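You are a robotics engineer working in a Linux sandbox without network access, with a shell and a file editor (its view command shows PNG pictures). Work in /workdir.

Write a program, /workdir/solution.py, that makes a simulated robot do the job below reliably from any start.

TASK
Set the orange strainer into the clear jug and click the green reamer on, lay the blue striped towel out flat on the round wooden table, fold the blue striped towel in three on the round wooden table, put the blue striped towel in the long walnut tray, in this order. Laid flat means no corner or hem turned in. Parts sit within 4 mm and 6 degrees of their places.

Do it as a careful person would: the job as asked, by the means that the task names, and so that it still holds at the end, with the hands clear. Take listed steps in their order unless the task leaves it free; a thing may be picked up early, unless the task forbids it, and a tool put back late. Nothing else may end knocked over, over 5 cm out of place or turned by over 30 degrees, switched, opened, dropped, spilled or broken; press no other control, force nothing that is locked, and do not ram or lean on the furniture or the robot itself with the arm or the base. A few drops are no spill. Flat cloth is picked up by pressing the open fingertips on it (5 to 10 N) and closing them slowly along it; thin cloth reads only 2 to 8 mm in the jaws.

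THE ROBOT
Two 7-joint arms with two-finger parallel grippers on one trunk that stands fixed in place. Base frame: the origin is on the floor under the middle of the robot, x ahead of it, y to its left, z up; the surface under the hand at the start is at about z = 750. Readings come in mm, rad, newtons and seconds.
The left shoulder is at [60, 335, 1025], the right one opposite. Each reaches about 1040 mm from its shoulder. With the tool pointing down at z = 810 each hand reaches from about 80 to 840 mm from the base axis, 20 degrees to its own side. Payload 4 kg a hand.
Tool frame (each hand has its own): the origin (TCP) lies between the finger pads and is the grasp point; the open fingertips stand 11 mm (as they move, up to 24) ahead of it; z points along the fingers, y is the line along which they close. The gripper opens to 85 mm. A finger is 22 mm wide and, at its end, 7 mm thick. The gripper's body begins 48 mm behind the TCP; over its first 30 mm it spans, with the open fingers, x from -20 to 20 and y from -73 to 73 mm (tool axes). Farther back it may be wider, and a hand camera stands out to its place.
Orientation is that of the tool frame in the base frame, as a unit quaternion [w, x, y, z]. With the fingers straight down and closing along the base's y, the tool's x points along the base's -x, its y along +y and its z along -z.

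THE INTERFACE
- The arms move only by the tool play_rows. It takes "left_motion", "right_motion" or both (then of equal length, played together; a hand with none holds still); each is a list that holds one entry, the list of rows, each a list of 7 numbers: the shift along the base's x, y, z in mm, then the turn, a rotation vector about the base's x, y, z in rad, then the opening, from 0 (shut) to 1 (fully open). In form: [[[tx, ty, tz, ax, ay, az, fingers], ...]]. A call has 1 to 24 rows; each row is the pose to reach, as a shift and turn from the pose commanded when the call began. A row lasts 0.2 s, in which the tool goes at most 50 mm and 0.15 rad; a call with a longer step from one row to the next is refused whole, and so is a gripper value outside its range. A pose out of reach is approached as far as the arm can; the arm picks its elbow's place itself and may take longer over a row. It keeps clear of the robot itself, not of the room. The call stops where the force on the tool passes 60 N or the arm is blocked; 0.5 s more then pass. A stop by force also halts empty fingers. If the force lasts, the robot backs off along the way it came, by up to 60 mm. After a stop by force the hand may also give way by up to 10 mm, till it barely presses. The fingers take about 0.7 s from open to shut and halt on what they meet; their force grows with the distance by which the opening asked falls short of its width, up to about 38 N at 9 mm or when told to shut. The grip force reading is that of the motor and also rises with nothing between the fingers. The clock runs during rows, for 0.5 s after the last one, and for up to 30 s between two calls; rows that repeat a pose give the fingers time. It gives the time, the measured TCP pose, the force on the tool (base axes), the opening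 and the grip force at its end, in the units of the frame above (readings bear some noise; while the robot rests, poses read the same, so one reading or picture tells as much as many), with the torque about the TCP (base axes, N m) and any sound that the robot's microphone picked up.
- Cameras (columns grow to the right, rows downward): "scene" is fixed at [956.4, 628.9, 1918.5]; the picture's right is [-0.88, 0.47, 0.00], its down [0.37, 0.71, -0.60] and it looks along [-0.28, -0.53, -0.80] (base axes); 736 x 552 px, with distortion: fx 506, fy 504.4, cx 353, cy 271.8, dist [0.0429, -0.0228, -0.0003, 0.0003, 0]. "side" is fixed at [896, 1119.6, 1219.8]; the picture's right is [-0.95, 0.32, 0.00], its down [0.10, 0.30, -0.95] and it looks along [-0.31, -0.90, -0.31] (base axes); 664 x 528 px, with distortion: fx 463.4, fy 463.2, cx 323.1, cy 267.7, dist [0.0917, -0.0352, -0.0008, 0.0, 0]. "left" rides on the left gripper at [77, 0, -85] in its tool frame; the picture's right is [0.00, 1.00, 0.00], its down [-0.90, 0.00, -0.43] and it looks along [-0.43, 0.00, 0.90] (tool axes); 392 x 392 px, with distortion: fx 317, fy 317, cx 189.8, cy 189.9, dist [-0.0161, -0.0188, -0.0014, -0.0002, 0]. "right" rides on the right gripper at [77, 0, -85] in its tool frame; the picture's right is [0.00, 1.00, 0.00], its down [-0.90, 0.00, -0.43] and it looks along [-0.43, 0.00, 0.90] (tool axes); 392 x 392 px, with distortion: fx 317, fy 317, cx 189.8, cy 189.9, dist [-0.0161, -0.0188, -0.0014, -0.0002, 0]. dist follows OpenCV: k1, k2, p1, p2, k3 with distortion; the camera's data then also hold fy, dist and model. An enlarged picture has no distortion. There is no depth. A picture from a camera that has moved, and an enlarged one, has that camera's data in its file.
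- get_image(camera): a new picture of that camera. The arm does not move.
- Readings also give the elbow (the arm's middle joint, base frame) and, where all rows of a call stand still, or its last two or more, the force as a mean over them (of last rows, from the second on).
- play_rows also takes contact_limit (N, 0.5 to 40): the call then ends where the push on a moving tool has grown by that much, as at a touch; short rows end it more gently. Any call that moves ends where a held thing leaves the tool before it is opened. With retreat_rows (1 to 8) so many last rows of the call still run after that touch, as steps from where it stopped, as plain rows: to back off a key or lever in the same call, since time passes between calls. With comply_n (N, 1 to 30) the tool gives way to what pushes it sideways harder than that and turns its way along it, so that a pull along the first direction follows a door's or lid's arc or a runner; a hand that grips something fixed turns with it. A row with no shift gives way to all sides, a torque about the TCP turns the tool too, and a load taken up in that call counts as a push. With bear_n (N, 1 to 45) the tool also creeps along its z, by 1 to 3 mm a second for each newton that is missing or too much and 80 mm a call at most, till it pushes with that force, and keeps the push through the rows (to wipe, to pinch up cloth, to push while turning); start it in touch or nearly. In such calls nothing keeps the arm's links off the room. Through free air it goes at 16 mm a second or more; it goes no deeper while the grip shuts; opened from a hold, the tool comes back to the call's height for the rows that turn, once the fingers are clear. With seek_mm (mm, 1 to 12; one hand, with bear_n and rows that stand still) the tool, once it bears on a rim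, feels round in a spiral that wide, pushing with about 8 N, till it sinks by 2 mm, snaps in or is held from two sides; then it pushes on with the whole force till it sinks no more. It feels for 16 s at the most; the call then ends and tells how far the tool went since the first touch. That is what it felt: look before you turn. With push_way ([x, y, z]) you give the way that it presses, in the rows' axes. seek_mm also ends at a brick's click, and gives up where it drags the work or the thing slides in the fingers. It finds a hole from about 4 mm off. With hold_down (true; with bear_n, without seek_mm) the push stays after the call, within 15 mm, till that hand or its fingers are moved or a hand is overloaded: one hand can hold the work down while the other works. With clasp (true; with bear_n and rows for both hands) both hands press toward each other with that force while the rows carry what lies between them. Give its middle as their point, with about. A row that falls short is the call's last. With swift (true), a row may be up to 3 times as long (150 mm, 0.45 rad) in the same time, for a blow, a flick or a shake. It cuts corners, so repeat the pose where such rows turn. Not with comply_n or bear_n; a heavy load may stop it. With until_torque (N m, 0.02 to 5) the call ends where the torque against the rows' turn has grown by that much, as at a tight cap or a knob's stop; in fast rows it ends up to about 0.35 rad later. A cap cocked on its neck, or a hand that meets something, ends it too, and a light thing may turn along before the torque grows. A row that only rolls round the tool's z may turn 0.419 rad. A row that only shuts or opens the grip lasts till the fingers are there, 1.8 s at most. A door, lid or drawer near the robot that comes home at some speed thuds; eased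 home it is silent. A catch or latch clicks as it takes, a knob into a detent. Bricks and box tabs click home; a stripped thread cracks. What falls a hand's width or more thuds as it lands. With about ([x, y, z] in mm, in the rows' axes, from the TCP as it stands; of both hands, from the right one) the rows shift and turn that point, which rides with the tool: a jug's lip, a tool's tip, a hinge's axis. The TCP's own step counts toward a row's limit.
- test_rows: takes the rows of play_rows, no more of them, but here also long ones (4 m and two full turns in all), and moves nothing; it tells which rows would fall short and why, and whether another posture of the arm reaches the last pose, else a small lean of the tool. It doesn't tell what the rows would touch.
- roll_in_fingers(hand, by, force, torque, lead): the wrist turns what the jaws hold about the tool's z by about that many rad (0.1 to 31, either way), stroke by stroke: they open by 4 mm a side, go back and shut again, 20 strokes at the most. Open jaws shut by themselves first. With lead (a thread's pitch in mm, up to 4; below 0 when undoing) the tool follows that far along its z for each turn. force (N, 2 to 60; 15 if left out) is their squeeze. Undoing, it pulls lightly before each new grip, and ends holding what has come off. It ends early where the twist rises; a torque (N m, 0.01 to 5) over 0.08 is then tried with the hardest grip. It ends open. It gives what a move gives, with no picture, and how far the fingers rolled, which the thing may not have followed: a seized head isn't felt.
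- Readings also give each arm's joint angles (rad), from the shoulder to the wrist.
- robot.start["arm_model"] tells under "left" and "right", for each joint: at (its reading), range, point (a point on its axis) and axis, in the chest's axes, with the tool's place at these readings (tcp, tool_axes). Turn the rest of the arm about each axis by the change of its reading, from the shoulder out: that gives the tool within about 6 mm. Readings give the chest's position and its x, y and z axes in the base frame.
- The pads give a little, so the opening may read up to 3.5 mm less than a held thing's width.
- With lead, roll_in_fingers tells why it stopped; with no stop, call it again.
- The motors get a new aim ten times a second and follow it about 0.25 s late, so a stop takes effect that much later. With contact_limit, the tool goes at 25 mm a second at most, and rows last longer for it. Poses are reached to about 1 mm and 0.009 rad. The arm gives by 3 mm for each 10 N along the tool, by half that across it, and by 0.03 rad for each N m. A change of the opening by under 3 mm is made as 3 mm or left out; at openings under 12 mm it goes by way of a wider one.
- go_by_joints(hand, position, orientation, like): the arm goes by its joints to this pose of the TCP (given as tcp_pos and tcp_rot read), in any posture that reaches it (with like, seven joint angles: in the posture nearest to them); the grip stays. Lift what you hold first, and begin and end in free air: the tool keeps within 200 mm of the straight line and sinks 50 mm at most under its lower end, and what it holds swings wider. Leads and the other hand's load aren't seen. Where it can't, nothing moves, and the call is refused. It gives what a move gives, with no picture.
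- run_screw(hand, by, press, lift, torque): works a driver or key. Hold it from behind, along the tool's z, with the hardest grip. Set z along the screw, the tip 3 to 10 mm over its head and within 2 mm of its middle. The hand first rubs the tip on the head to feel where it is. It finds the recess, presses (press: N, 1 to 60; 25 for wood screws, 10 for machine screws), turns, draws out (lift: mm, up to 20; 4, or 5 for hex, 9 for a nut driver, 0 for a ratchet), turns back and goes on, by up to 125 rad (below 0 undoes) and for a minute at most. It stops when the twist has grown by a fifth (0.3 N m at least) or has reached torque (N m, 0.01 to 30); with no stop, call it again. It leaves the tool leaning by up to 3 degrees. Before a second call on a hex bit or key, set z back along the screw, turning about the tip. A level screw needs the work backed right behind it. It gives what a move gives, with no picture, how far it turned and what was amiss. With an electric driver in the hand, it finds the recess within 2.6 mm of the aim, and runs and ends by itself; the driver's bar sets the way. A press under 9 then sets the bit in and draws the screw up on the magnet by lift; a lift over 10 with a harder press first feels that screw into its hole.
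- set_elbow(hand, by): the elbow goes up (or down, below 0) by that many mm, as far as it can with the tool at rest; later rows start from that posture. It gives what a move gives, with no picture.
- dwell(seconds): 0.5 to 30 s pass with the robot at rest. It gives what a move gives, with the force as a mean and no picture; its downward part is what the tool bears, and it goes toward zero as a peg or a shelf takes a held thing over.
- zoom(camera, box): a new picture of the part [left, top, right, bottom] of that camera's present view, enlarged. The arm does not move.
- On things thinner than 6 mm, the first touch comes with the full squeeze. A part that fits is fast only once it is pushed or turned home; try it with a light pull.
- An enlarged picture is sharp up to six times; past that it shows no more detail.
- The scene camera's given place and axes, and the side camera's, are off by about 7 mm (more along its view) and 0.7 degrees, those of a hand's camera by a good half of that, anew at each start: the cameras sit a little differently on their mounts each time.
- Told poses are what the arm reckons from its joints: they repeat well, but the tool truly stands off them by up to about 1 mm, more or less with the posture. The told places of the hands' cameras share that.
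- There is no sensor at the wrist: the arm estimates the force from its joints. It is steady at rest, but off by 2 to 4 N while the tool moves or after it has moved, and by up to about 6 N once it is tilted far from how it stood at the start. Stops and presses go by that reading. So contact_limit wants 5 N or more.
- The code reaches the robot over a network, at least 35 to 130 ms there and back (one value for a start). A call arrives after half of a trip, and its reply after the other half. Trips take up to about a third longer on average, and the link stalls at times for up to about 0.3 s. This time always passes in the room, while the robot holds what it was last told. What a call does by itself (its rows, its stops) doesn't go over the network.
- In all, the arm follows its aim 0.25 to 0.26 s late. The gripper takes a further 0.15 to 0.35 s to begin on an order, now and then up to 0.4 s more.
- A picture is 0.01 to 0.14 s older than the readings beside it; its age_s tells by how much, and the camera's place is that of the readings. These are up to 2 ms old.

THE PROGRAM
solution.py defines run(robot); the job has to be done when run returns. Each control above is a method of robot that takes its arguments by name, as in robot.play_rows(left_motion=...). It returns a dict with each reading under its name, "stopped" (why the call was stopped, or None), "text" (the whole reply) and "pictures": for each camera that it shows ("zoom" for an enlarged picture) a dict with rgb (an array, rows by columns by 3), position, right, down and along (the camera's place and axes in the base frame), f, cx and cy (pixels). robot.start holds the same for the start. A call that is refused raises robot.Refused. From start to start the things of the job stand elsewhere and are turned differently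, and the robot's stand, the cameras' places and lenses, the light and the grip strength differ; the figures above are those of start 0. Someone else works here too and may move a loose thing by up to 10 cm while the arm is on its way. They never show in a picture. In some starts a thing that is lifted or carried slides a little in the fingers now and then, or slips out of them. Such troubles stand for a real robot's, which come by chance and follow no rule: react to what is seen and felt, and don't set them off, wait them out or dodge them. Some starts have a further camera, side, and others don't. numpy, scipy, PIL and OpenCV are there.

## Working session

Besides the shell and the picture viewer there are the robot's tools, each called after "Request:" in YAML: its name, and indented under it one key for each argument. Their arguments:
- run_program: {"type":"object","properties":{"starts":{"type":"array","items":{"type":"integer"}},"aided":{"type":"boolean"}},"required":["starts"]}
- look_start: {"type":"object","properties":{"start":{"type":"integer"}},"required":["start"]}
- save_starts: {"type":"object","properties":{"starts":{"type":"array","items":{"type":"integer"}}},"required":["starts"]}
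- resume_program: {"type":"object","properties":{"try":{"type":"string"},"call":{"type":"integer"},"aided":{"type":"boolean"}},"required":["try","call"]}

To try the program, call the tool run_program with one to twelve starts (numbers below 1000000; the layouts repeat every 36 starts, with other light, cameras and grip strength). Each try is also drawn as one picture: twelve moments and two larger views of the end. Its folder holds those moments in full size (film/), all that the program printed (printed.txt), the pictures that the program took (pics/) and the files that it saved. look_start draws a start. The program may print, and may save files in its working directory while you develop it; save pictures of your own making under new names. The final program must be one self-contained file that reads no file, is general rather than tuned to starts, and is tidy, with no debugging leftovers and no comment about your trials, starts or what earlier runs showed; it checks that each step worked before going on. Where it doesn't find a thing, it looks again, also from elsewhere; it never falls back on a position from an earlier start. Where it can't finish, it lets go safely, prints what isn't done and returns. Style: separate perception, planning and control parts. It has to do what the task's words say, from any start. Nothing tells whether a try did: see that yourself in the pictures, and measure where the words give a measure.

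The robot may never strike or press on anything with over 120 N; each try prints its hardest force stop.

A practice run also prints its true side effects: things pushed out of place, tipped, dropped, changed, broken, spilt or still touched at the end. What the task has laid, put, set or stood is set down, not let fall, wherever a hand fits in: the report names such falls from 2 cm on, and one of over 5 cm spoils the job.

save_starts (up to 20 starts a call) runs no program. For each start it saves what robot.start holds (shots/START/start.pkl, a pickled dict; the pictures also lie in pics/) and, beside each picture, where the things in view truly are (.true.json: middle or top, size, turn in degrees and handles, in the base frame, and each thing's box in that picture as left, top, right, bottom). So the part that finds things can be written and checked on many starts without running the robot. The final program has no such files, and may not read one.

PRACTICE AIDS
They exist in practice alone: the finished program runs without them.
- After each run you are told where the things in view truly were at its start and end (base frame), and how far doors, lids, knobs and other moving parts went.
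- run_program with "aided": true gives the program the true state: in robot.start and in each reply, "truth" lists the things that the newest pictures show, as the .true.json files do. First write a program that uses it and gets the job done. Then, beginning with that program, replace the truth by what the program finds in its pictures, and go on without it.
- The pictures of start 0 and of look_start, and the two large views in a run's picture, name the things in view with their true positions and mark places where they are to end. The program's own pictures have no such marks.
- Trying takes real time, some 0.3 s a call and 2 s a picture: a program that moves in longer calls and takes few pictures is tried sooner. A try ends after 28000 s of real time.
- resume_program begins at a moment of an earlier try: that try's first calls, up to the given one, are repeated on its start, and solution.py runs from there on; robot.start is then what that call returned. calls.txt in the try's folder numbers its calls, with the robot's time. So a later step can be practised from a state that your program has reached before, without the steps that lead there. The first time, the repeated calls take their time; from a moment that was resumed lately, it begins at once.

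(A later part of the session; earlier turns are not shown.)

```bash
cd /workdir && cat src/30_planning.py; cat tools/build.sh; cat dev/hooks.py dev/t4.py dev/lib4.py dev/full.py; cat tools/res.py tools/off.py tools/ends.py
```

```text
# ======================================================================================
# Planning
# ======================================================================================
# A pose is [x, y, z, yaw, lean x, lean y, opening]: the place of the shut fingertips, the heading
# of the camera's side of the upright hand, and the way and angle by which the fingers lean.

PLACE, HEIGHT, YAW, LEAN, OPENING = slice(0, 3), 2, 3, slice(4, 6), 6
UPPER_ARM, FOREARM = 421.0, 314.4
LONGEST_REACH, SHORTEST_REACH, MOST_WRIST_BEND, MOST_WRIST_ROLL = 722.0, 280.0, 108.0, 135.0
OUT_OF_BOUNDS = 1000.0
LEANS = np.array([(x, y) for x in range(-40, 85, 5) for y in range(-80, 85, 5) if np.hypot(x, y) <= 80], float)


def make_pose(place, yaw, lean=(0.0, 0.0), opening=FULL_OPENING):
    return np.array([*place, yaw, *lean, opening], float)


def altered(pose, shift=(0.0, 0.0, 0.0), **fields):
    """A copy of a pose, shifted and with the named fields (place, height, yaw, opening) set."""
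    pose = pose.copy()
    for name, value in fields.items():
        pose[dict(place=PLACE, height=HEIGHT, yaw=YAW, opening=OPENING)[name]] = value
    pose[:len(shift)] += shift
    return pose


def tool_axes(poses):
    """Rotation matrices of poses; their columns are the tool's x, y and z."""
    yaw, zero = poses[..., YAW], np.zeros(poses.shape[:-1])
    lean = Rotation.from_rotvec(np.radians(np.stack([poses[..., 5], -poses[..., 4], zero], axis=-1)))
    turn = Rotation.from_rotvec(np.radians(np.stack([zero, zero, yaw], axis=-1)))
    return (lean * turn).as_matrix() * vec(1, -1, -1)


def tool_centre(poses):
    return poses[..., PLACE] - FINGERTIP * tool_axes(poses)[..., 2]


def pose_from_reading(position, quaternion, opening, near_yaw):
    axes = Rotation.from_quat(np.roll(quaternion, -1)).as_matrix()
    lean = unit(axes[:2, 2]) * np.degrees(np.arccos(np.clip(-axes[2, 2], -1, 1)))
    pose = make_pose(position + FINGERTIP * axes[:, 2], 0.0, lean, opening)
    side = tool_axes(pose).T @ axes[:, 0]
    return altered(pose, yaw=near_yaw + wrap(-angle_of(side) - near_yaw))


def lowest_fingertip(pose):
    """Height of the lowest point of the fingertips."""
    x, y, z = tool_axes(pose)[2]
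    opening = pose[OPENING]
    return pose[HEIGHT] + (fingertip_reach(opening) - FINGERTIP) * z - 11 * abs(x) - (opening / 2 + 5) * abs(y)


def fingertips_at(pose, z):
    """The pose raised or lowered so that its lowest fingertip is at a height."""
    return altered(pose, (0, 0, z - lowest_fingertip(pose)))


def hand_spheres(opening):
    """Spheres (x, y, z, radius, in the tool frame) that fill the hand and wrist, fingertips first."""
    half, tip = opening / 2, fingertip_reach(opening)
    fingers = [(x, side * (half + y), z, radius)
               for y, z, width, radius in ((4, tip - 6, 6, 6), (5, tip - 19, 5, 7), (7, tip - 34, 4, 10),
                                           (15, tip - 50, 5, 14))
               for x in (-width, width) for side in (-1, 1)]
    palm = [(0, y * (36 + 0.2 * opening), z, 21) for y in (-1, -0.5, 0, 0.5, 1) for z in (-58, -80)]
    wrist = [(0, 0, -115, 41)] + [(0, 0, z, 47) for z in range(-150, -320, -32)]
    camera = [(80, y, -95, 24) for y in (-12, 12)] + [(50, 0, -115, 22)]
    return np.array(fingers + palm + wrist + camera, float)


def arm_joints(shoulder, poses):
    """Places of the raised elbow and of the wrist for poses."""
    wrist = poses[:, PLACE] - (FINGERTIP + WRIST) * tool_axes(poses)[..., 2] - shoulder
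    span = norm(wrist)[:, None]
    outward = wrist / span
    upward = UP - outward * outward[:, 2:]
    upward /= np.maximum(norm(upward), 1e-6)[:, None]
    run = (span ** 2 + UPPER_ARM ** 2 - FOREARM ** 2) / (2 * span)
    return shoulder + outward * run + upward * np.sqrt(np.maximum(UPPER_ARM ** 2 - run ** 2, 0)), shoulder + wrist


def penalty(margin, wanted):
    return (np.maximum(wanted - margin, 0) / wanted) ** 2 * 4 + OUT_OF_BOUNDS * (margin < 0)


class Planner:
    """Chooses hand poses and paths that the arms can reach and that keep clear of the things."""

    def __init__(self, shoulders):
        self.shoulders = shoulders
        self.obstacles = {}

    def surface(self, place):
        """Height of the table, or of the tray's floor, at a place."""
        return TABLE_Z + sum(block.wall for block in self.obstacles.values() if block.gap_in_plan(place) < 0)

    def bearing(self, hand, place):
        return float(angle_of(place[:2] - self.shoulders[hand][:2]))

    def reach_margin(self, hand, poses):
        elbow, wrist = arm_joints(self.shoulders[hand], poses)
        forearm, arm = (wrist - elbow) / FOREARM, wrist - self.shoulders[hand]
        bend = np.degrees(np.arccos(np.clip(np.sum(forearm * tool_axes(poses)[..., 2], axis=1), -1, 1)))
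        roll = np.abs(poses[:, YAW] - angle_of(arm))
        return np.min([LONGEST_REACH - norm(arm), norm(arm) - SHORTEST_REACH, 4 * (MOST_WRIST_BEND - bend),
                       4 * (MOST_WRIST_ROLL - roll), arm[:, 0] - 60, norm(arm[:, :2]) - 120], axis=0)

    def wrist_drop(self, hand, poses):
        """How far the hand is bent the way that the elbow bends; if it were straight, the wrist might flip over."""
        elbow, wrist = arm_joints(self.shoulders[hand], poses)
        hinge = np.cross(elbow - self.shoulders[hand], wrist - elbow)
        inward = np.cross(hinge, wrist - elbow)
        sine = np.sum(inward * tool_axes(poses)[..., 2], axis=1) / np.maximum(norm(inward), 1e-6)
        return np.degrees(np.arcsin(np.clip(sine, -1, 1)))

    def reaches(self, hand, place):
        poses, _ = self.leaning(make_pose(place, self.bearing(hand, place), opening=0), 0.0)
        return self.reach_margin(hand, poses).max() > 15

    def clearances(self, poses):
        """For the table and for each thing, the gaps between it and the hand in poses of one opening."""
        spheres = hand_spheres(poses[0, OPENING])
        centres = tool_centre(poses)[:, None] + np.einsum("nij,mj->nmi", tool_axes(poses), spheres[:, :3])
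        gaps = [centres[:, 12:, 2] - TABLE_Z - spheres[12:, 3]]
        gaps += [block.gap(centres) - spheres[:, 3] for block in self.obstacles.values()]
        return np.array([gap.min(axis=1) for gap in gaps])

    def arm_spheres(self, hand, poses):
        """Centres, for each pose, and radii of spheres that roughly fill a whole arm."""
        elbow, wrist = arm_joints(self.shoulders[hand], poses)
        hand_parts = np.array([(0, 0, 0, 30), (0, -35, -65, 38), (0, 35, -65, 38), (75, 0, -95, 32), (0, 0, -130, 46),
                               (0, 0, -190, 48), (0, 0, -250, 48)], float)
        centres = [tool_centre(poses)[:, None] + np.einsum("nij,mj->nmi", tool_axes(poses), hand_parts[:, :3])]
        for start, end in ((wrist, elbow), (elbow, self.shoulders[hand])):
            centres.append(start[:, None] + np.linspace(0, 0.8, 5)[:, None] * (end - start)[:, None])
        return np.concatenate(centres, axis=1), np.concatenate([hand_parts[:, 3], np.full(10, 55.0)])

    def arm_gap(self, hand, poses, other_pose):
        centres, radii = self.arm_spheres(hand, poses)
        others = self.arm_spheres(OTHER[hand], other_pose[None])[0][0]
        apart = cdist(centres.reshape(-1, 3), others).reshape(len(poses), len(radii), len(radii))
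        return (apart - radii - radii[:, None]).min(axis=(1, 2))

    def costs(self, hand, poses, other_pose=None):
        """Cost of poses of one opening: small if they are upright, well in reach and well clear."""
        costs = ((norm(poses[:, LEAN]) / 45) ** 2 + penalty(self.reach_margin(hand, poses), 15)
                 + penalty(self.clearances(poses), 20).sum(axis=0)
                 + (np.maximum(20 - self.wrist_drop(hand, poses), 0) / 8) ** 2)
        return costs if other_pose is None else costs + penalty(self.arm_gap(hand, poses, other_pose) - 10, 50)

    def best(self, hand, choices, other_pose=None):
        """The cheapest of the choices (poses and their own costs), and its cost."""
        poses, own_costs = choices
        costs = self.costs(hand, poses, other_pose) + own_costs
        if costs.min() >= OUT_OF_BOUNDS:
            raise NoWay(f"the {hand} hand finds no way to {np.round(poses[0, PLACE])}")
        return poses[np.argmin(costs)], costs.min()

    def best_pair(self, choices):
        """Poses for both hands that keep clear of each other."""
        pairs = []
        for first in HANDS:
            pose, cost = self.best(first, choices[first])
            with suppress(StepFailed):
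                second, more = self.best(OTHER[first], choices[OTHER[first]], pose)
                pairs.append((cost + more, {first: pose, OTHER[first]: second}))
        if not pairs:
            raise NoWay("the arms would be in each other's way")
        return min(pairs, key=lambda pair: pair[0])[1]

    def level_poses(self, hand, place, opening, most_tilt):
        """Poses at a place with both fingertips at one height: every heading, tilted forward or back."""
        bearing = self.bearing(hand, place)
        return np.array([make_pose(place, yaw, direction(yaw) * tilt, opening)
                         for yaw in bearing + np.arange(-130, 131, 5)
                         for tilt in np.arange(-30, most_tilt + 1, 2)])

    def presses(self, hand, place, opening, heading_cost=np.zeros_like):
        """Choices of pose with the open fingertips on the table at a place, and with no rim between them."""
        poses = self.level_poses(hand, at_height(place, self.surface(place) + CLOTH_THICKNESS), opening, 58)
        closing = sum(penalty(self.clearances(poses * vec(1, 1, 1, 1, 1, 1, share))[1:].min(axis=0) - 3, 5)
                      for share in (0.0, 0.33, 0.67))
        poses[:, PLACE] += (FINGERTIP - fingertip_reach(opening)) * tool_axes(poses)[..., 2]
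        poses[:, HEIGHT] += 11 * np.sin(np.radians(norm(poses[:, LEAN])))
        return poses, closing + heading_cost(poses[:, YAW]) + ((poses[:, YAW] - self.bearing(hand, place)) / 200) ** 2

    def leaning(self, pose, lean):
        """Choices of lean for a pose, best near the given one."""
        poses = np.tile(pose, (len(LEANS), 1))
        poses[:, LEAN] = LEANS
        return poses, (norm(LEANS - lean) / 10) ** 2

    def looks(self, target, distance, heading, slant, opening):
        """Choices of pose whose camera looks at a target, best with that heading and slant from the vertical.

        A hand that is not open may hold something, and looks past it with the upper half of its picture.
        """
        camera_tilt = np.degrees(np.arcsin(-CAMERA_AXIS[0])) - 14 * (opening < FULL_OPENING)
        sight = vec(-np.sin(np.radians(camera_tilt)), 0, np.cos(np.radians(camera_tilt)))
        turns, slants = (grid.ravel() for grid in np.meshgrid(np.arange(-60, 61, 10), np.arange(-20, 46, 2)))
        poses = np.array([make_pose(target, heading + turn, direction(heading + turn) * (camera_tilt + tilt), opening)
                          for turn, tilt in zip(turns, slants)])
        poses[:, PLACE] -= tool_axes(poses) @ (distance * sight + CAMERA_PLACE - FINGERTIP * UP)
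        return poses, (turns / 12) ** 2 + ((slants - slant) / 4) ** 2

    def lean_along(self, hand, path, keep_end, other_path):
        """The path with its leans chosen anew; the first pose keeps its own, and so may the last."""
        change = np.sum((LEANS[:, None] - LEANS[None]) ** 2, axis=-1) / 60
        total, origins = np.sum((LEANS - path[0, LEAN]) ** 2, axis=-1) * 10, []
        for pose, other_pose in zip(path[1:], other_path[1:]):
            poses, _ = self.leaning(pose, 0.0)
            ways = total[None] + change
            origins.append(ways.argmin(axis=1))
            total = ways.min(axis=1) + self.costs(hand, poses, other_pose)
        if keep_end:
            total = total + np.sum((LEANS - path[-1, LEAN]) ** 2, axis=-1) * 10
        chosen = [int(total.argmin())]
        for origin in origins[::-1]:
            chosen.append(origin[chosen[-1]])
        leaned = path.copy()
        leaned[1:, LEAN] = gaussian_filter1d(LEANS[chosen[::-1]], 0.7, axis=0, mode="nearest")[1:]
        if keep_end:
            leaned[-1] = path[-1]
        return leaned

    def paths(self, starts, waypoints, step, keep_end):
        """Paths of equal length for the hands, straight from waypoint to waypoint."""
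        straight = subdivide({hand: np.array([starts[hand], *way]) for hand, way in waypoints.items()}, step, 6.0)
        paths = {}
        for hand in sorted(straight):
            other = OTHER[hand]
            other_path = paths.get(other, [None if other in straight else starts[other]] * len(straight[hand]))
            paths[hand] = self.lean_along(hand, straight[hand], keep_end, other_path)
        return paths


def subdivide(paths, step, turn):
    """Paths of equal length, with poses put between so that no step is over `step` mm and `turn` degrees."""
    counts = 1
    for path in paths.values():
        change = np.diff(path, axis=0)
        angle = np.hypot(np.abs(change[:, YAW]) + 0.3 * norm(change[:, LEAN]), norm(change[:, LEAN]))
        counts = np.maximum(counts, np.ceil(np.maximum(norm(change[:, PLACE]) / step, angle / turn) - 1e-6))
    marks = np.concatenate([[0], np.cumsum(counts)])
    return {hand: np.stack([np.interp(np.arange(marks[-1] + 1), marks, column) for column in path.T], axis=-1)
            for hand, path in paths.items()}


def near_axis(angle, tolerance):
    """Cost of headings by how far they are from an axis, either way along it."""
    def cost(yaw):
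        miss = np.abs(wrap(yaw - angle, 180))
        return (miss / tolerance) ** 2 + OUT_OF_BOUNDS * (miss > 40)

    return cost


@dataclass
class Lane:
    """The free strip of table for the flat towel, from the middle of its near hem outward."""
    origin: np.ndarray
    angle: float

    @property
    def axis(self):
        return direction(self.angle)

    def at(self, along, left=0.0, height=0.0):
        return at_height(self.origin + along * self.axis + left * left_of(self.axis), TABLE_Z + height)

    def local(self, place):
        return vec(self.axis, left_of(self.axis)) @ (place[:2] - self.origin)


def choose_lane(table_centre, obstacles):
    """The lane that is nearest to the robot and clear of the table's edge and of all things."""
    along, left = np.meshgrid(np.linspace(0, TOWEL_LENGTH, 16), np.linspace(-0.5, 0.5, 11) * TOWEL_WIDTH)
    best, best_cost = None, np.inf
    for angle in np.arange(-20, 21, 2):
        axis = direction(angle)
        towel = along.reshape(-1, 1) * axis + left.reshape(-1, 1) * left_of(axis)
        origins = table_centre + np.mgrid[-470:-330:5, -200:201:5].reshape(2, -1).T
        places = origins[:, None] + towel
        edge = TABLE_RADIUS - norm(places - table_centre).max(axis=1)
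        cost = origins[:, 0] / 20 + (angle / 8) ** 2 + penalty(edge - 25, 20)
        for block in obstacles:
            cost += penalty(block.gap_in_plan(places).min(axis=1), 40)
        if cost.min() < best_cost:
            best, best_cost = Lane(origins[cost.argmin()], float(angle)), cost.min()
    return best


#!/bin/bash
cd /workdir
if [ -z "$1" ]; then cat src/*.py | sed -e :a -e '/^\n*$/{$d;N;ba' -e '}' > solution.py; else cat src/*.py dev/hooks.py dev/claim.py dev/$1.py > solution.py; fi
python3 -m py_compile solution.py && wc -l solution.py; date +%T

# ---------------- dev hooks
import traceback,time as _time,builtins,json as _json
np.set_printoptions(precision=1,suppress=True,linewidth=220)
_log=open('log.txt','w')
def log(*a):
    _log.write(' '.join(map(str,a))+'\n'); _log.flush()
_st=dict(n=0,truth={},clock=0,pics=0,shape=0,depth=0)
class Spy:
    def __init__(s,robot):
        s._r=robot; s.start=robot.start; s.start.setdefault('arm_model',{'left': {'point': [[60.0, 330.0, -128.4], [60.1, 335.4, 0.0], [117.9, 340.2, 202.4], [172.1, 333.2, 405.6], [342.5, 217.8, 371.9], [430.7, 161.8, 354.3], [430.6, 161.7, 186.8]], 'axis': [[0.0, 0.0, -1.0], [0.0273, 0.9996, 0.0], [0.2735, -0.0075, 0.9619], [0.51, 0.849, -0.1384], [0.8332, -0.5275, -0.166], [0.535, 0.8449, 0.0002], [-0.0002, 0.0004, -1.0]]}, 'right': {'point': [[60.0, -330.0, -128.4], [59.5, -335.4, 0.0], [124.8, -347.9, 199.7], [187.0, -349.1, 400.8], [349.1, -218.5, 387.8], [433.3, -154.6, 380.5], [432.9, -154.4, 213.0]], 'axis': [[0.0, 0.0, 1.0], [0.0936, 0.9956, 0.0], [-0.3133, 0.0295, -0.9492], [-0.5777, 0.7874, 0.2151], [-0.7953, -0.6023, 0.0688], [-0.6037, 0.7972, 0.0008], [0.0014, 0.0, 1.0]]}}); s.Refused=robot.Refused; s._t(robot.start)
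    def _t(s,r):
        for t in r.get('truth',[]): _st['truth'][t['name']]=t
        _st['clock']=r.get('clock',_st['clock'])
    def __getattr__(s,name):
        f=getattr(s._r,name)
        def g(**kw):
            r=f(**kw); _st['n']+=1; s._t(r)
            if name=='play_rows':
                hs=[h for h in HANDS if h+'_motion' in kw]
                extra=[l for l in r['text'].split('\n') if l and not l.startswith(('clock','left_','right_','chest','left joints','right joints'))]
                log('    %3d %6.1f n%d'%(_st['n'],r['clock'],len(kw[hs[0]+'_motion'][0])),*['| %s %s F%s w%.1f g%.0f s%.0f J%.0f,%.0f'%(h[0],np.array(r[h+'_tcp_pos']),np.array(r[h+'_contact_force']),r[h+'_gripper_width'],r[h+'_gripper_force'],swivel(r,h),*np.degrees(r[h+'_joint angles'][:2])) for h in hs],*[(e.split(';')[0] if 'as was asked' in e else e).replace('the force on the tool changed by as much as was asked','CONTACT')[:260] for e in extra])
                if extra and 'CONTACT' not in str(extra) and 'as was asked' not in str(extra): log('      J',*[np.degrees(r[h+'_joint angles']).round() for h in HANDS],*[np.array(r[h+'_elbow']) for h in HANDS])
            elif name=='set_elbow': log('    %3d %6.1f elbow %s %.0f -> s%.0f'%(_st['n'],r['clock'],kw['hand'],kw['by'],swivel(r,kw['hand'])),r['stopped'] or '')
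            return r
        return g
def swivel(r,h):
    S=vec(60,335*SIDE[h],1025); z=Rotation.from_quat(np.roll(r[h+'_tcp_rot'],-1)).as_matrix()[:,2]
    u=unit(np.array(r[h+'_tcp_pos'])-WRIST*z-S); up=unit(UP-u*u[2]); e=np.array(r[h+'_elbow'])-S
    return np.degrees(np.arctan2(e@np.cross(up,u),e@up))
def towel_truth():
    t=_st['truth'].get('blue striped towel')
    return 'T%s top%d open%.2f'%(np.array(t['own_corners']).astype(int).tolist(),t['top_z'],t['lies_open']) if t else ''
def four_sides(S):
    c=ideal_corners(S)
    if c is None: return np.zeros(4),np.inf
    sides=np.roll(c,-1,axis=0)-c; b=(c+np.linspace(0,1,60)[:,None,None]*sides).reshape(-1,2)
    return norm(sides)[[0,2,1,3]],cdist(b,S.outline).min(axis=1).max()
def trace(cls,*names):
    for name in names:
        def mk(f,name):
            def g(self,*a,**k):
                log('>> %s call %d t%.0f'%(name,_st['n'],_st['clock']))
                try: r=f(self,*a,**k)
                except Exception as e:
                    log('!! %s: %r'%(name,e)); raise
                if isinstance(r,(bool,np.bool_)): log('== %s -> %s'%(name,r))
                return r
            return g
        if hasattr(cls,name): setattr(cls,name,mk(getattr(cls,name),name))
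_init=TowelShape.__init__
def _shape_init(S,views,*a):
    _init(S,views,*a); _st['shape']+=1
    im,seen=S.grid.draw(views[0]); im2,seen2=S.grid.draw(views[-1]); im[~seen]=im2[~seen]; seen=seen|seen2
    im=(np.clip(im,0,255)*(0.5+0.5*seen[...,None])).astype(np.uint8)
    px=lambda p:tuple(int(round(v)) for v in np.clip(S.grid.index(p),0,900)[::-1])
    for p,c in zip(S.outline,S.cut): cv2.circle(im,px(p),1,(255,0,255) if c else (255,255,0),-1)
    for c in S.corners: cv2.circle(im,px(c.place),8,(0,255,0) if c.hemmed else (255,0,0),2)
    for h in S.hems(): cv2.line(im,px(h.left),px(h.right),(0,255,255),2)
    for p in (_st['truth'].get('blue striped towel') or {}).get('own_corners',[]): cv2.circle(im,px(np.array(p)),4,(255,0,255),-1)
    r=S.rectangle(); im=np.ascontiguousarray(im[110:-110,170:-170][::-1,::-1])
    q,g=four_sides(S); txt='A%.3f %.0fx%.0f q%.0fx%.0f/%.0f/%.0f h%s'%(S.area/135000,*r.size,min(q[:2]),min(q[2:]),g,(sorted([c.turning for c in S.corners])[::-1]+[0]*4)[3],[int(h.length) for h in S.hems()])
    cv2.putText(im,'#%d '%(_st['shape'])+txt.split(' h')[0],(5,55),0,0.85,(255,255,0),2)
    cv2.imwrite('shape%02d.jpg'%_st['shape'],im[...,::-1])
    log('## shape',_st['shape'],txt,'cut',int(S.cut.sum()),[(c.place.astype(int).tolist(),c.hem_side,int(c.hemmed)) for c in S.corners][:6],towel_truth())
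TowelShape.__init__=_shape_init
trace(TowelWork,'loosen','take_hem','draw_out','find_other_end','lay_doubled','lay_outward','lay_inward','spread','pull_straight','stroke_corner_out','put_down_what_is_held','pinch','fold','stow','let_go')
def truth_place(robot,cal=True):
    T=_st['truth']; w=Workplace(robot); C=np.array(T['round wooden table']['top'])[:2]; w.table_centre=C
    w.planner.obstacles={'walnut tray':Block(C+[-112,-275],(370.,220.),0,775,wall=5),'press tray':Block(C+[-177,280],(180.,180.),0,762,wall=4),
        'jug':Block.cylinder(C+[-217,240],32,830),'reamer':Block.cylinder(C+[-217,240],15,860)}
    if robot.start['clock']<1 and cal:
        keep=dict(w.planner.obstacles); PressWork(w).calibrate(); w.planner.obstacles=keep
    return w
trace(PressWork,'calibrate','take','set_on_base','press_reamer_down','put_back','release','locate','right_up')
_np=PressWork.note_parts
def _note_parts(self,view,*a):
    seen=_np(self,view,*a); T=_st['truth']; N={JUG:'press jug',STRAINER:'press strainer',REAMER:'reamer'}
    log('   parts',*['%s %s%s'%(p.name[0],self.feet[p],(' e%s'%(self.feet[p]+UP*p.height/2-T[N[p]]['centre']) if N[p] in T else '')) for p in seen],'|',_st.pop('scores',''))
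    return seen
PressWork.note_parts=_note_parts
_pf=Part.find
def _find(self,*a):
    r=_pf(self,*a); _st['scores']=_st.get('scores','')+' %s%.2f'%(self.name[0],r[1]); return r
Part.find=_find
_fm=fit_mount
def fit_mount(v,s):
    r=_fm(v,s); log('   mount',r[0],'%.2f'%r[1],[len(x) for x in s],_st.pop('scores','')); return r
def report(f): log('FAILED',f); print('Trying anew:',f)
def my_stow(self, outline):
    name, turn, opening, inset, stages, (extra, *runway), lean, release = VARIANT
    end = left_of(direction(outline.angle))
    spot = outline.centre + (outline.size[1] / 2 - inset) * end
    self.pinch({"right": self.place.choose("right", self.planner.presses(
        "right", spot, opening, lambda yaw: (wrap(yaw - outline.angle - turn) / 8) ** 2))}, stages)
    pose = self.arms.pose["right"]; log('Pose',pose,self.arms.width('right'))
    hang = TOWEL_WIDTH - inset - (opening / 2 if turn == 0 else 10)
    lifted = altered(pose, place=at_height(outline.centre + 30 * end, TABLE_Z + hang + 90))
    self.place.carry({"right": [altered(pose, (*(-30 * end), 110)), lifted]})
    side(self,'hang')
    tray = self.place.relocate_tray("walnut tray"); axis=direction(tray.angle)
    last = hang - TOWEL_WIDTH / 2 + extra
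    stations = [(a, hang + h) for a, h in runway] + [(last - 25, 50), (last, 30)]
    self.expected = at_height(tray.centre, TABLE_Z)
    way=[altered(pose, yaw=tray.angle - 90 + turn, place=at_height(
        tray.centre + along * axis, TABLE_Z + tray.wall + height)) for along, height in stations]
    way[-1]=self.place.choose('right',self.planner.leaning(way[-1],lean*axis))
    self.place.carry({"right": way[:2]}, 32); side(self,'land')
    self.place.carry({"right": way[2:]}, 24, keep_end=True)
    if release>0: return self.let_go(["right"], release)
    p=self.arms.pose['right']; log('Pose',p)
    low=fingertips_at(p,TABLE_Z+tray.wall+7.5)
    self.arms.press_down({'right':low},-release)
    p=self.arms.pose['right']; z0=lowest_fingertip(p)
    for o in (24,opening*0.7,opening+5):
        self.arms.move({'right':fingertips_at(altered(p,opening=o),z0)})
    self.arms.shift(['right'],(0,0,50),20)
def side(self,tag):
    r=self.arms.robot; p=self.arms.pose['right'][:3]-[0,0,130]; pic=r.get_image(camera='scene')['pictures']['scene']
    u=View.from_picture(pic,0).project(p); b=[int(u[0]-70),int(u[1]-70),int(u[0]+70),int(u[1]+70)]
    cv2.imwrite(tag+'.jpg',np.asarray(r.zoom(camera='scene',box=b)['pictures']['zoom']['rgb'])[...,::-1])
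TowelWork.stow=my_stow; trace(TowelWork,'stow')
IN=[12,(-175,80),(-175,25),(-150,2),(-95,-35),(-10,-125)]
RUN=[12,(-235,80),(-235,10),(-205,-12),(-135,-55),(-20,-140)]
VARIANTS=[('r70',0,70,33,(46,22),RUN,50,10),('r85',0,85,40,(56,26),RUN,50,10),('i70',0,70,33,(46,22),IN,50,10),('i85',0,85,40,(56,26),IN,50,10)]
def run(robot):
    global VARIANT
    robot=Spy(robot); v=claim(); VARIANT=VARIANTS[v%len(VARIANTS)]; log('Variant',VARIANT[0])
    w=Workplace(robot)
    for h in HANDS: w.untwist(h)
    w=truth_place(robot) if False else truth_into(w)
    tw=TowelWork(w); log('lane',tw.lane.origin-w.table_centre,tw.lane.angle)
    def step():
        if _st['clock']>300 or tw.done==2: tw.observe(); log('STOP'); return True
        return tw.next_step()
    repeat_till_done(step,tw.put_down_what_is_held,12); log('DONE',tw.done,_st['clock'])
def truth_into(w):
    T=_st['truth']; C=np.array(T['round wooden table']['top'])[:2]; w.table_centre=C
    keep={'walnut tray':Block(C+[-112,-275],(370.,220.),0,775,wall=5),'press tray':Block(C+[-177,280],(180.,180.),0,762,wall=4),
        'jug':Block.cylinder(C+[-217,240],32,830),'reamer':Block.cylinder(C+[-217,240],15,860)}
    w.planner.obstacles=dict(keep); PressWork(w).calibrate(); w.planner.obstacles=keep
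    return w
def truth_into(w):
    T=_st['truth']; C=np.array(T['round wooden table']['top'])[:2]; w.table_centre=C
    keep={'walnut tray':Block(C+[-112,-275],(370.,220.),0,775,wall=5),'press tray':Block(C+[-177,280],(180.,180.),0,762,wall=4),
        'jug':Block.cylinder(C+[-217,240],32,830),'reamer':Block.cylinder(C+[-217,240],15,860)}
    w.planner.obstacles=dict(keep); PressWork(w).calibrate(); w.planner.obstacles=keep
    return w
_run=run
def run(robot):
    _run(Spy(robot)); log('END',_st['clock'])
# compact view of a batch: printed + key log lines
import sys,glob,re
for d in sorted(glob.glob('/workdir/runs/%s_*'%sys.argv[1]),key=lambda d:int(d.split('start')[1])):
    L=open(d+'/log.txt').read().split('\n')
    ev=[]
    for l in L:
        if l.startswith('>> '):
            n=l.split()[1]
            if n not in ('locate','release','pinch','let_go','calibrate','spread','take_trailing_corner'): ev.append(n+'@'+l.split()[3])
        elif l.startswith('FAILED'): ev.append('<'+l[7:70]+'>')
        elif 'first touch' in l: ev.append('bear'+re.search(r'touch: (\[.*?\])',l).group(1))
        elif l.startswith('## shape'): ev.append('#'+' '.join(l.split()[2:6 if float(l.split()[3][1:])>0.8 else 5])+(' '+l.split()[-2][3:]+'/'+l.split()[-1][4:] if 'open' in l else ''))
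        elif l and l[0].isupper(): ev.append(l[:100])
        if 'heard' in l: ev.append('*'+l.split('heard:')[1][:14].strip())
    print(d.split('/')[-1],' '.join(ev))
# offline: rebuild shapes from saved pictures.  usage: from off import *
import sys,glob,json,re,os
src=''.join(open(f).read() for f in sorted(glob.glob('/workdir/src/*.py')))
exec(src)
np.set_printoptions(precision=1,suppress=True,linewidth=200)
from PIL import Image
def load_view(png,opening=85.):
    j=json.load(open(png[:-4]+'.json')); j['rgb']=np.array(Image.open(png).convert('RGB')); return View.from_picture(j,opening)
def right_pairs(d,hand='right'):
    fs=[f for f in sorted(glob.glob(d+'/pics/*_%s.png'%hand)) if not f.endswith('000_%s.png'%hand)]
    out=[]; i=0
    while i<len(fs)-1:
        a,b=(int(os.path.basename(f)[:3]) for f in fs[i:i+2])
        if b-a<=3: out.append(fs[i:i+2]); i+=2
        else: i+=1
    return out
FAR=Block(vec(0,2000),(10,10),0,0)
def shape_of(pair):
    vs=[load_view(f) for f in pair]; v=vs[0]; t=v.position+v.axes[2]*(TABLE_Z-v.position[2])/v.axes[2][2]
    return TowelShape(vs,t,752,FAR),vs
def draw(S,views,label=''):
    im,seen=S.grid.draw(views[0]); im2,seen2=S.grid.draw(views[-1]); im[~seen]=im2[~seen]; seen=seen|seen2
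    im=(np.clip(im,0,255)*(0.5+0.5*seen[...,None])).astype(np.uint8)
    px=lambda p:tuple(int(round(v)) for v in np.clip(S.grid.index(p),0,900)[::-1])
    for p,c in zip(S.outline,S.cut): cv2.circle(im,px(p),1,(255,0,255) if c else (255,255,0),-1)
    for c in S.corners: cv2.circle(im,px(c.place),8,(0,255,0) if c.hemmed else (255,0,0),2)
    for h in S.hems(): cv2.line(im,px(h.left),px(h.right),(0,255,255),3)
    im=np.ascontiguousarray(im[110:-110,200:-200][::-1,::-1]); cv2.putText(im,label+' '+str([int(h.length) for h in S.hems()]),(5,30),0,0.85,(255,255,0),2)
    return im[...,::-1]
def sheet(ims,cols,scale,out='/workdir/view/m.png'):
    ims=[cv2.resize(i,None,fx=scale,fy=scale,interpolation=cv2.INTER_AREA) for i in ims]
    while len(ims)%cols: ims.append(np.zeros_like(ims[0]))
    cv2.imwrite(out,np.vstack([np.hstack(ims[i:i+cols]) for i in range(0,len(ims),cols)]))
def table_of(d):
    return None
# ends.py out cols run_dirs... : crop of the last towel shape of each run
import sys,glob,cv2,numpy as np
out,cols=sys.argv[1],int(sys.argv[2]); ims=[]
for d in sys.argv[3:]:
    d,_,k=d.partition(':'); fs=sorted(glob.glob(d+'/shape*.jpg'))
    if not fs: continue
    im=cv2.imread(fs[int(k or -1)])
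    y=((im[...,2]>200)&(im[...,1]>200)&(im[...,0]<110)); y[:70]=0; p=np.argwhere(y)
    c=((p.min(0)+p.max(0))//2 if len(p) else np.array(im.shape[:2])//2)+220
    P=np.pad(im,((220,220),(220,220),(0,0))); t=P[c[0]-200:c[0]+200,c[1]-125:c[1]+125]
    t=cv2.resize(t,None,fx=1.2,fy=1.2,interpolation=cv2.INTER_CUBIC)
    v=[l for l in open(d+'/log.txt') if l.startswith('Variant')]
    cv2.putText(t,d.split('/')[-1].replace('start','')+' '+(v[-1].split()[1] if v else ''),(3,16),0,0.55,(0,255,255),1); ims.append(t)
while len(ims)%cols: ims.append(np.zeros_like(ims[0]))
cv2.imwrite(out,np.vstack([np.hstack(ims[i:i+cols]) for i in range(0,len(ims),cols)]))
```

```bash
cd /workdir && ls runs | sed 's/_start.*//' | uniq -c | tail -15; python3 tools/res.py 060 | cut -c1-900; python3 tools/res.py 057 | cut -c1-1500
```

```text
      1 046
      1 047
      8 048
     12 049
      8 050
      8 051
      8 052
      1 053
      1 054
      1 055
      1 056
     10 057
     12 058
     12 059
     12 060
060_start0 Variant graze #1 A0.230 242x194 817/0.24 loosen@17 #2 A0.530 455x209 803/0.55 take_hem@31 lay_inward@40 Far 500 Peek h0 T[[687, -122, 1214], [695, -395, 1226], [696, -434, 841], [703, -154, 822]] top1242 open0.09 Peek h1 T[[687, -122, 1214], [695, -395, 1225], [699, -433, 840], [668, -161, 823]] top1242 open0.07 #3 A0.840 404x300 q380x293/9/70 770/0.86 Gap D 4.8
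060_start2 Variant graze #1 A0.206 236x196 817/0.24 loosen@17 #2 A0.532 444x209 803/0.55 take_hem@31 lay_inward@42 Far 500 Peek h0 T[[736, -124, 1224], [743, -398, 1227], [773, -458, 862], [746, -179, 823]] top1242 open0.10 Peek h1 T[[736, -124, 1223], [743, -398, 1226], [760, -456, 860], [726, -181, 823]] top1241 open0.09 #3 A0.881 431x306 q373x293/26/61 784/0.90 Gap D 25.8 #4 A0.876 423x306 q373x294/27/60 784/0.89 stroke_corner_out@67 Gap D 26.9 #5 A0.863 413x307 q378x293/31/58 784/0.88 stroke_corner_out@75
060_start3 Variant plain #1 A0.211 234x196 817/0.24 loosen@17 #2 A0.528 445x209 804/0.55 take_hem@31 lay_inward@39 Far 500 Peek h0 T[[736, -173, 1220], [739, -445, 1213], [768, -465, 835], [743, -194, 830]] top1239 open0.09 Peek h1 T[[736, -174, 1220], [739, -445, 1213], [742, -469, 834], [724, -195, 830]] top1239 open0.07 #3 A0.919 434x301 q417x293/19/51 779/0.94 Gap D 13.6 #4 A0.917 434x300 q416x292/18/54 779/0.94 stroke_corner_out@63 Gap D 14.1 #5 A0.905 433x300 q415x291/22/54 779/0.93 stroke_corner_out@71
060_start4 Variant plain #1 A0.229 235x196 817/0.24 loosen@18 #2 A0.561 451x214 802/0.58 take_hem@32 lay_inward@41 Far 500 Peek h0 T[[770, -63, 1210], [795, -347, 1223], [819, -383, 850], [804, -111, 832]] top1243 open0.14 Peek h1 T[[770, -63, 1210], [795, -347, 1223], [802, -382, 850], [769, -110, 833]] top1243 open0.10 #3 A0.960 447x298 q435x293/15/44 767/0.97 Gap D 3.7
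060_start5 Variant shakegraze #1 A0.225 234x196 817/0.24 loosen@17 #2 A0.540 448x213 803/0.56 take_hem@31 lay_inward@41 Far 500 Peek h0 T[[735, -172, 1218], [740, -452, 1228], [768, -499, 854], [752, -222, 823]] top1238 open0.12 <an arm fell short of its path>
060_start6 Variant shake #1 A0.226 236x195 817/0.24 loosen@17 #2 A0.533 453x209 803/0.56 take_hem@31 lay_inward@40 Far 500 Peek h0 T[[730, -13, 1209], [745, -287, 1219], [781, -312, 828], [742, -34, 825]] top1237 open0.10 <an arm fell short of its path>
060_start7 Variant shakegraze #1 A0.202 236x193 817/0.24 loosen@17 #2 A0.533 450x213 803/0.55 take_hem@31 lay_inward@40 Far 500 Peek h0 T[[684, -73, 1222], [694, -350, 1225], [731, -362, 827], [692, -88, 826]] top1238 open0.11 <an arm fell short of its path>
060_start12 Variant shake #1 A0.223 235x196 817/0.24 loosen@17 #2 A0.536 445x209 804/0.56 take_hem@31 <what was held has slipped>
060_start13 Variant plain #1 A0.198 235x195 817/0.24 loosen@17 #2 A0.550 453x214 802/0.56 take_hem@31 lay_inward@41 Far 500 Peek h0 T[[782, -77, 1213], [788, -338, 1219], [814, -366, 830], [791, -95, 825]] top1240 open0.10 Peek h1 T[[782, -77, 1213], [788, -338, 1219], [800, -365, 830], [773, -96, 825]] top1240 open0.08 #3 A0.927 438x300 q407x293/17/47 766/0.94 Gap D 3.0
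060_start16 Variant graze #1 A0.237 239x199 817/0.24 loosen@18 #2 A0.542 445x212 805/0.55 take_hem@32 lay_inward@42 Far 470 Peek h0 T[[706, -227, 1219], [708, -498, 1234], [728, -530, 824], [670, -257, 814]] top1239 open0.09 Peek h1 T[[706, -227, 1219], [708, -498, 1234], [736, -531, 825], [692, -254, 812]] top1239 open0.09 #3 A0.972 450x305 q424x299/14/70 767/0.97 Gap D 6.0
060_start24 Variant shake #1 A0.228 238x195 817/0.24 loosen@17 #2 A0.280 182x286 805/0.28 draw_out@37 #3 A0.123 178x133 784/0.35 draw_out@46 #4 A0.120 180x112 788/0.32 draw_out@56 #5 A0.108 176x107 787/0.30 lay_doubled@71 find_other_end@77 #6 A0.204 254x165 796/0.50 <the other end of the short hem was not found>
060_start35 Variant shakegraze #1 A0.234 242x196 817/0.24 loosen@18 #2 A0.547 446x211 803/0.56 take_hem@32 lay_inward@43 Far 470 Peek h0 T[[716, -218, 1205], [708, -495, 1234], [741, -505, 827], [719, -231, 832]] top1240 open0.12 <an arm fell short of its path>
057_start200 take@20 set_on_base@26 bear[-0.3, -0.2, -7.1] take@38 set_on_base@45 press_reamer_down@57 *snap #1 A0.230 236x195 loosen@71 #2 A0.558 452x213 take_hem@85 <what the hands hold is not one whole hem> put_down_what_is_held@94 #3 A0.580 291x304 take_hem@104 lay_inward@110 #4 A0.985 451x300 q446x296/11/54 fold@121 #5 A0.353 162x304 stow@137 #6 A0.328 157x312 END 362.3
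057_start217 take@22 set_on_base@28 take@40 set_on_base@47 press_reamer_down@59 *snap #1 A0.222 237x197 loosen@73 #2 A0.512 440x208 take_hem@87 lay_inward@96 #3 A0.946 441x301 q422x296/19/75 pull_straight@106 #4 A0.987 452x300 q444x296/6/70 fold@114 #5 A0.356 163x305 stow@131 #6 A0.311 161x280 END 353.2
057_start228 END 20.3
057_start240 take@20 set_on_base@26 take@38 set_on_base@45 press_reamer_down@57 *snap #1 A0.207 237x196 loosen@71 #2 A0.556 450x212 take_hem@85 <an arm fell short of its path> put_down_what_is_held@87 #3 A0.554 448x211 #4 A0.564 448x212 draw_out@107 <an arm fell short of its path> put_down_what_is_held@114 #5 A0.463 468x187 #6 A0.465 463x189 #7 A0.472 467x187 draw_out@139 <an arm fell short of its path> put_down_what_is_held@146 #8 A0.477 504x163 #9 A0.477 501x164 draw_out@166 <an arm fell short of its path> put_down_what_is_held@173 #10 A0.382 510x127 #11 A0.384 508x128 draw_out@193 <an arm fell short of its path> put_down_what_is_held@201 #12 A0.507 504x195 #13 A0.512 516x190 #14 A0.514 518x193 draw_out@226 <an arm fell short of its path> put_down_what_is_held@233 #15 A0.409 514x159 #16 A0.411 511x158 draw_out@253 <an arm fell short of its path> put_down_what_is_held@260 #17 A0.483 471x204 #18 A0.475 204x469 #19 A0.487 483x204 draw_out@285 <an arm fell short of its path> put_down_what_is_held@292 #20 A0.293 434x134 #21 A0.295 437x133 #22 A0.300 432x134 draw_out@317 <an arm fell short of its path> put_down_what_is_held@324 #23 A0.310 421x140 #24 A0.334 427x144 draw_out@344 <an arm fell short of its path> put_down_what_is_held@351 #25 A0.385 477x166 #26 A0.381 467x169 #27 A0.381 468x169 draw_out@375 <an arm fell short of its path> put_down_what_is_held@382 #28 A0.461 477x173 #29 A0.458 472x172 draw_out@403 <an arm fell short of its path> put_down_what_is_held@411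 #30 A0.421 5
057_start245 take@20 set_on_base@26 take@37 set_on_base@44 press_reamer_down@56 *snap #1 A0.214 235x194 loosen@70 #2 A0.520 447x207 take_hem@84 lay_inward@94 #3 A0.948 444x296 q436x290/16/41 pull_straight@105 #4 A0.952 448x295 q440x290/15/36 take_hem@113 lay_outward@121 #5 A0.948 442x297 q431x294/11/63 pull_straight@132 #6 A0.963 445x297 q440x294/9/64 fold@141 #7 A0.334 157x302 stow@158 #8 A0.309 169x310 END 433.0
057_start256 take@23 set_on_base@29 take@40 set_on_base@47 press_reamer_down@59 *snap #1 A0.226 235x194 loosen@73 #2 A0.532 454x210 take_hem@87 lay_inward@96 #3 A0.939 440x299 q431x293/12/61 pull_straight@107 #4 A0.967 450x305 q441x291/21/59 take_hem@116 lay_inward@123 #5 A0.961 446x307 q438x295/15/72 #6 A0.955 446x307 q437x294/24/49 #7 A0.963 445x307 q438x295/15/79 pull_straight@142 take_hem@142 lay_inward@149 #8 A0.946 438x302 q429x293/20/67 pull_straight@160 #9 A0.972 448x299 q440x294/6/69 fold@168 #10 A0.346 164x303 stow@183 #11 A0.334 171x314 END 482.1
057_start287 take@21 set_on_base@27 take@39 set_on_base@46 press_reamer_down@58 *snap #1 A0.230 238x197 loosen@72 #2 A0.556 454x216 take_hem@86 lay_inward@95 #3 A0.930 429x302 q417x295/16/68 pull_straight@106 #4 A0.981 452x300 q447x294/17/70 take_hem@115 lay_outward@123 #5 A0.976 448x303 q441x297/18/0 #6 A0.972 448x303 q440x296/18/49 pull_straight@138 #7 A0.982 451x302 q445x295/16/0 #8 A0.982 450x302 q444x294/13/59 fold@151 <the left hand finds no way to [ 720. -211.  755.]> put_down_what_is_held@151 #9 A0.982 451x302 q446x295/16/0 #10 A0.981 449x301 q444x295/13/61 fold@163 <the left hand finds no way to [ 720. -211.  755.]> put_down_what_is_held@163 #11 A0.982 450x302 q445x295/17/0 #12 A0.981 450x301 q444x295/13/60 fold@175 <the left hand finds no way to [ 720. -212.  755.]> put_down_what_is_held@175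 #13 A0.982 452x301 q446x295/16/0 #14 A0.982 450x302 q444x295/13/57 fold@187 <the left hand finds no way to [ 721. -211.  755.]> put_down_what_is_held@187 #15 A0.982 450x302 q445x295/17/0 #16 A0.981 449x301 q444x295/13/58 fold@199 <the left hand finds no way to [ 720. -212.  755.]> put_down_what_is_held@199 #17 A0.984 452x302 q447x295/14/0 #18 A0.984 450x301 q445x295/13/60 fold@211 <the left hand finds no way to [ 721. -211.  755.]> put_down_what_is_held@211 #19 A0.983 450x302 q447x294/15/0 #20 A0.981 450x301 q444x295/13/61 fold@223 <the left hand finds no way to [ 720. -212.  755.]> put_down_what_is_held@223 #21 A0.981 450x302 q445x295/18/0 #22 A0.982 450x301 q444x295/13/58 fold
057_start295 take@20 set_on_base@26 take@37 set_on_base@44 press_reamer_down@56 *snap #1 A0.232 237x196 loosen@70 #2 A0.541 456x212 take_hem@85 lay_inward@94 #3 A0.966 446x300 q442x295/23/47 pull_straight@105 #4 A0.976 450x300 q444x294/15/50 take_hem@114 lay_outward@121 #5 A0.974 447x300 q443x295/10/63 fold@131 #6 A0.331 155x308 stow@146 #7 A0.312 159x295 END 394.0
057_start302 take@21 set_on_base@27 take@39 set_on_base@46 press_reamer_down@58 *snap #1 A0.230 237x195 loosen@72 #2 A0.535 451x213 take_hem@86 <an arm fell short of its path> put_down_what_is_held@88 #3 A0.537 453x213 #4 A0.540 448x214 draw_out@108 <an arm fell short of its path> put_down_what_is_held@115 #5 A0.379 186x498 #6 A0.369 186x472 #7 A0.379 186x494 draw_out@141 <an arm fell short of its path> put_down_what_is_held@148 #8 A0.314 461x165 draw_out@164 <an arm fell short of its path> put_down_what_is_held@171 #9 A0.363 467x155 #10 A0.362 477x155 #11 A0.364 474x155 draw_out@196 <an arm fell short of its path> put_down_what_is_held@203 #12 A0.292 503x120 draw_out@219 <an arm fell short of its path> put_down_what_is_held@226 #13 A0.374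 501x140 draw_out@242 <an arm fell short of its path> put_down_what_is_held@249 #14 A0.321 490x132 #15 A0.320 490x133 draw_out@271 <an arm fell short of its path> put_down_what_is_held@278 #16 A0.437 491x185 #17 A0.428 487x184 #18 A0.438 489x186 draw_out@302 <an arm fell short of its path> put_down_what_is_held@309 #19 A0.396 501x157 #20 A0.392 497x156 draw_out@331 <an arm fell short of its path> put_down_what_is_held@338 #21 A0.350 506x138 #22 A0.346 499x137 draw_out@358 <an arm fell short of its path> put_down_what_is_held@365 #23 A0.322 489x137 #24 A0.318 489x137 #25 A0.318 493x137 draw_out@392 <an arm fell short of its path> put_down_what_is_held@400 #26 A0.380 485x179 #27 A0.380 484x180 draw_out@421 <an arm fell short of its path> put_d
057_start311 take@20 set_on_base@26 take@38 set_on_base@45 press_reamer_down@57 *snap #1 A0.232 238x196 loosen@71 #2 A0.541 448x208 take_hem@85 <a pinch missed the cloth> put_down_what_is_held@92 #3 A0.570 455x208 #4 A0.572 450x208 draw_out@113 #5 A0.214 223x187 lay_doubled@130 find_other_end@136 #6 A0.141 174x247 lay_outward@147 #7 A0.921 447x298 q422x295/31/46 pull_straight@159 #8 A0.933 449x298 q421x293/19/54 take_hem@167 lay_inward@173 #9 A0.945 440x301 q420x293/17/52 pull_straight@184 #10 A0.972 449x300 q442x293/16/48 take_hem@192 lay_outward@201 #11 A0.976 448x300 q439x297/12/0 #12 A0.979 448x301 q437x297/13/62 fold@216 #13 A0.317 150x306 stow@233 #14 A0.273 190x267 loosen@253 #15 A0.392 359x241 #16 A0.413 349x235 draw_out@279 #17 A0.074 202x70 draw_out@289 #18 A0.076 192x74 draw_out@299 #19 A0.041 166x35 <the towel has not come open> put_down_what_is_held@309 #20 A0.279 147x367 #21 A0.266 149x361 draw_out@329 <the towel is not in view> put_down_what_is_held@338 #22 A0.308 183x265 #23 A0.309 178x284 loosen@351 #24 A0.255 277x186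 draw_out@373 #25 A0.211 208x207 draw_out@383 #26 A0.192 208x195 draw_out@393 #27 A0.181 209x175 lay_doubled@410 find_other_end@417 #28 A0.116 145x219 lay_outward@428 <what was held has slipped> put_down_what_is_held@430 #29 A0.191 320x138 draw_out@447 #30 A0.093 119x149 lay_doubled@462 find_other_end@469 #31 A0.180 140x256 lay_outward@480 #32 A0.939 447x295 q440x288/15/44 #33 A0.935 448x294 q439x288/15/47 pull_straight@494 #34 A0.945 452x295 q43
```

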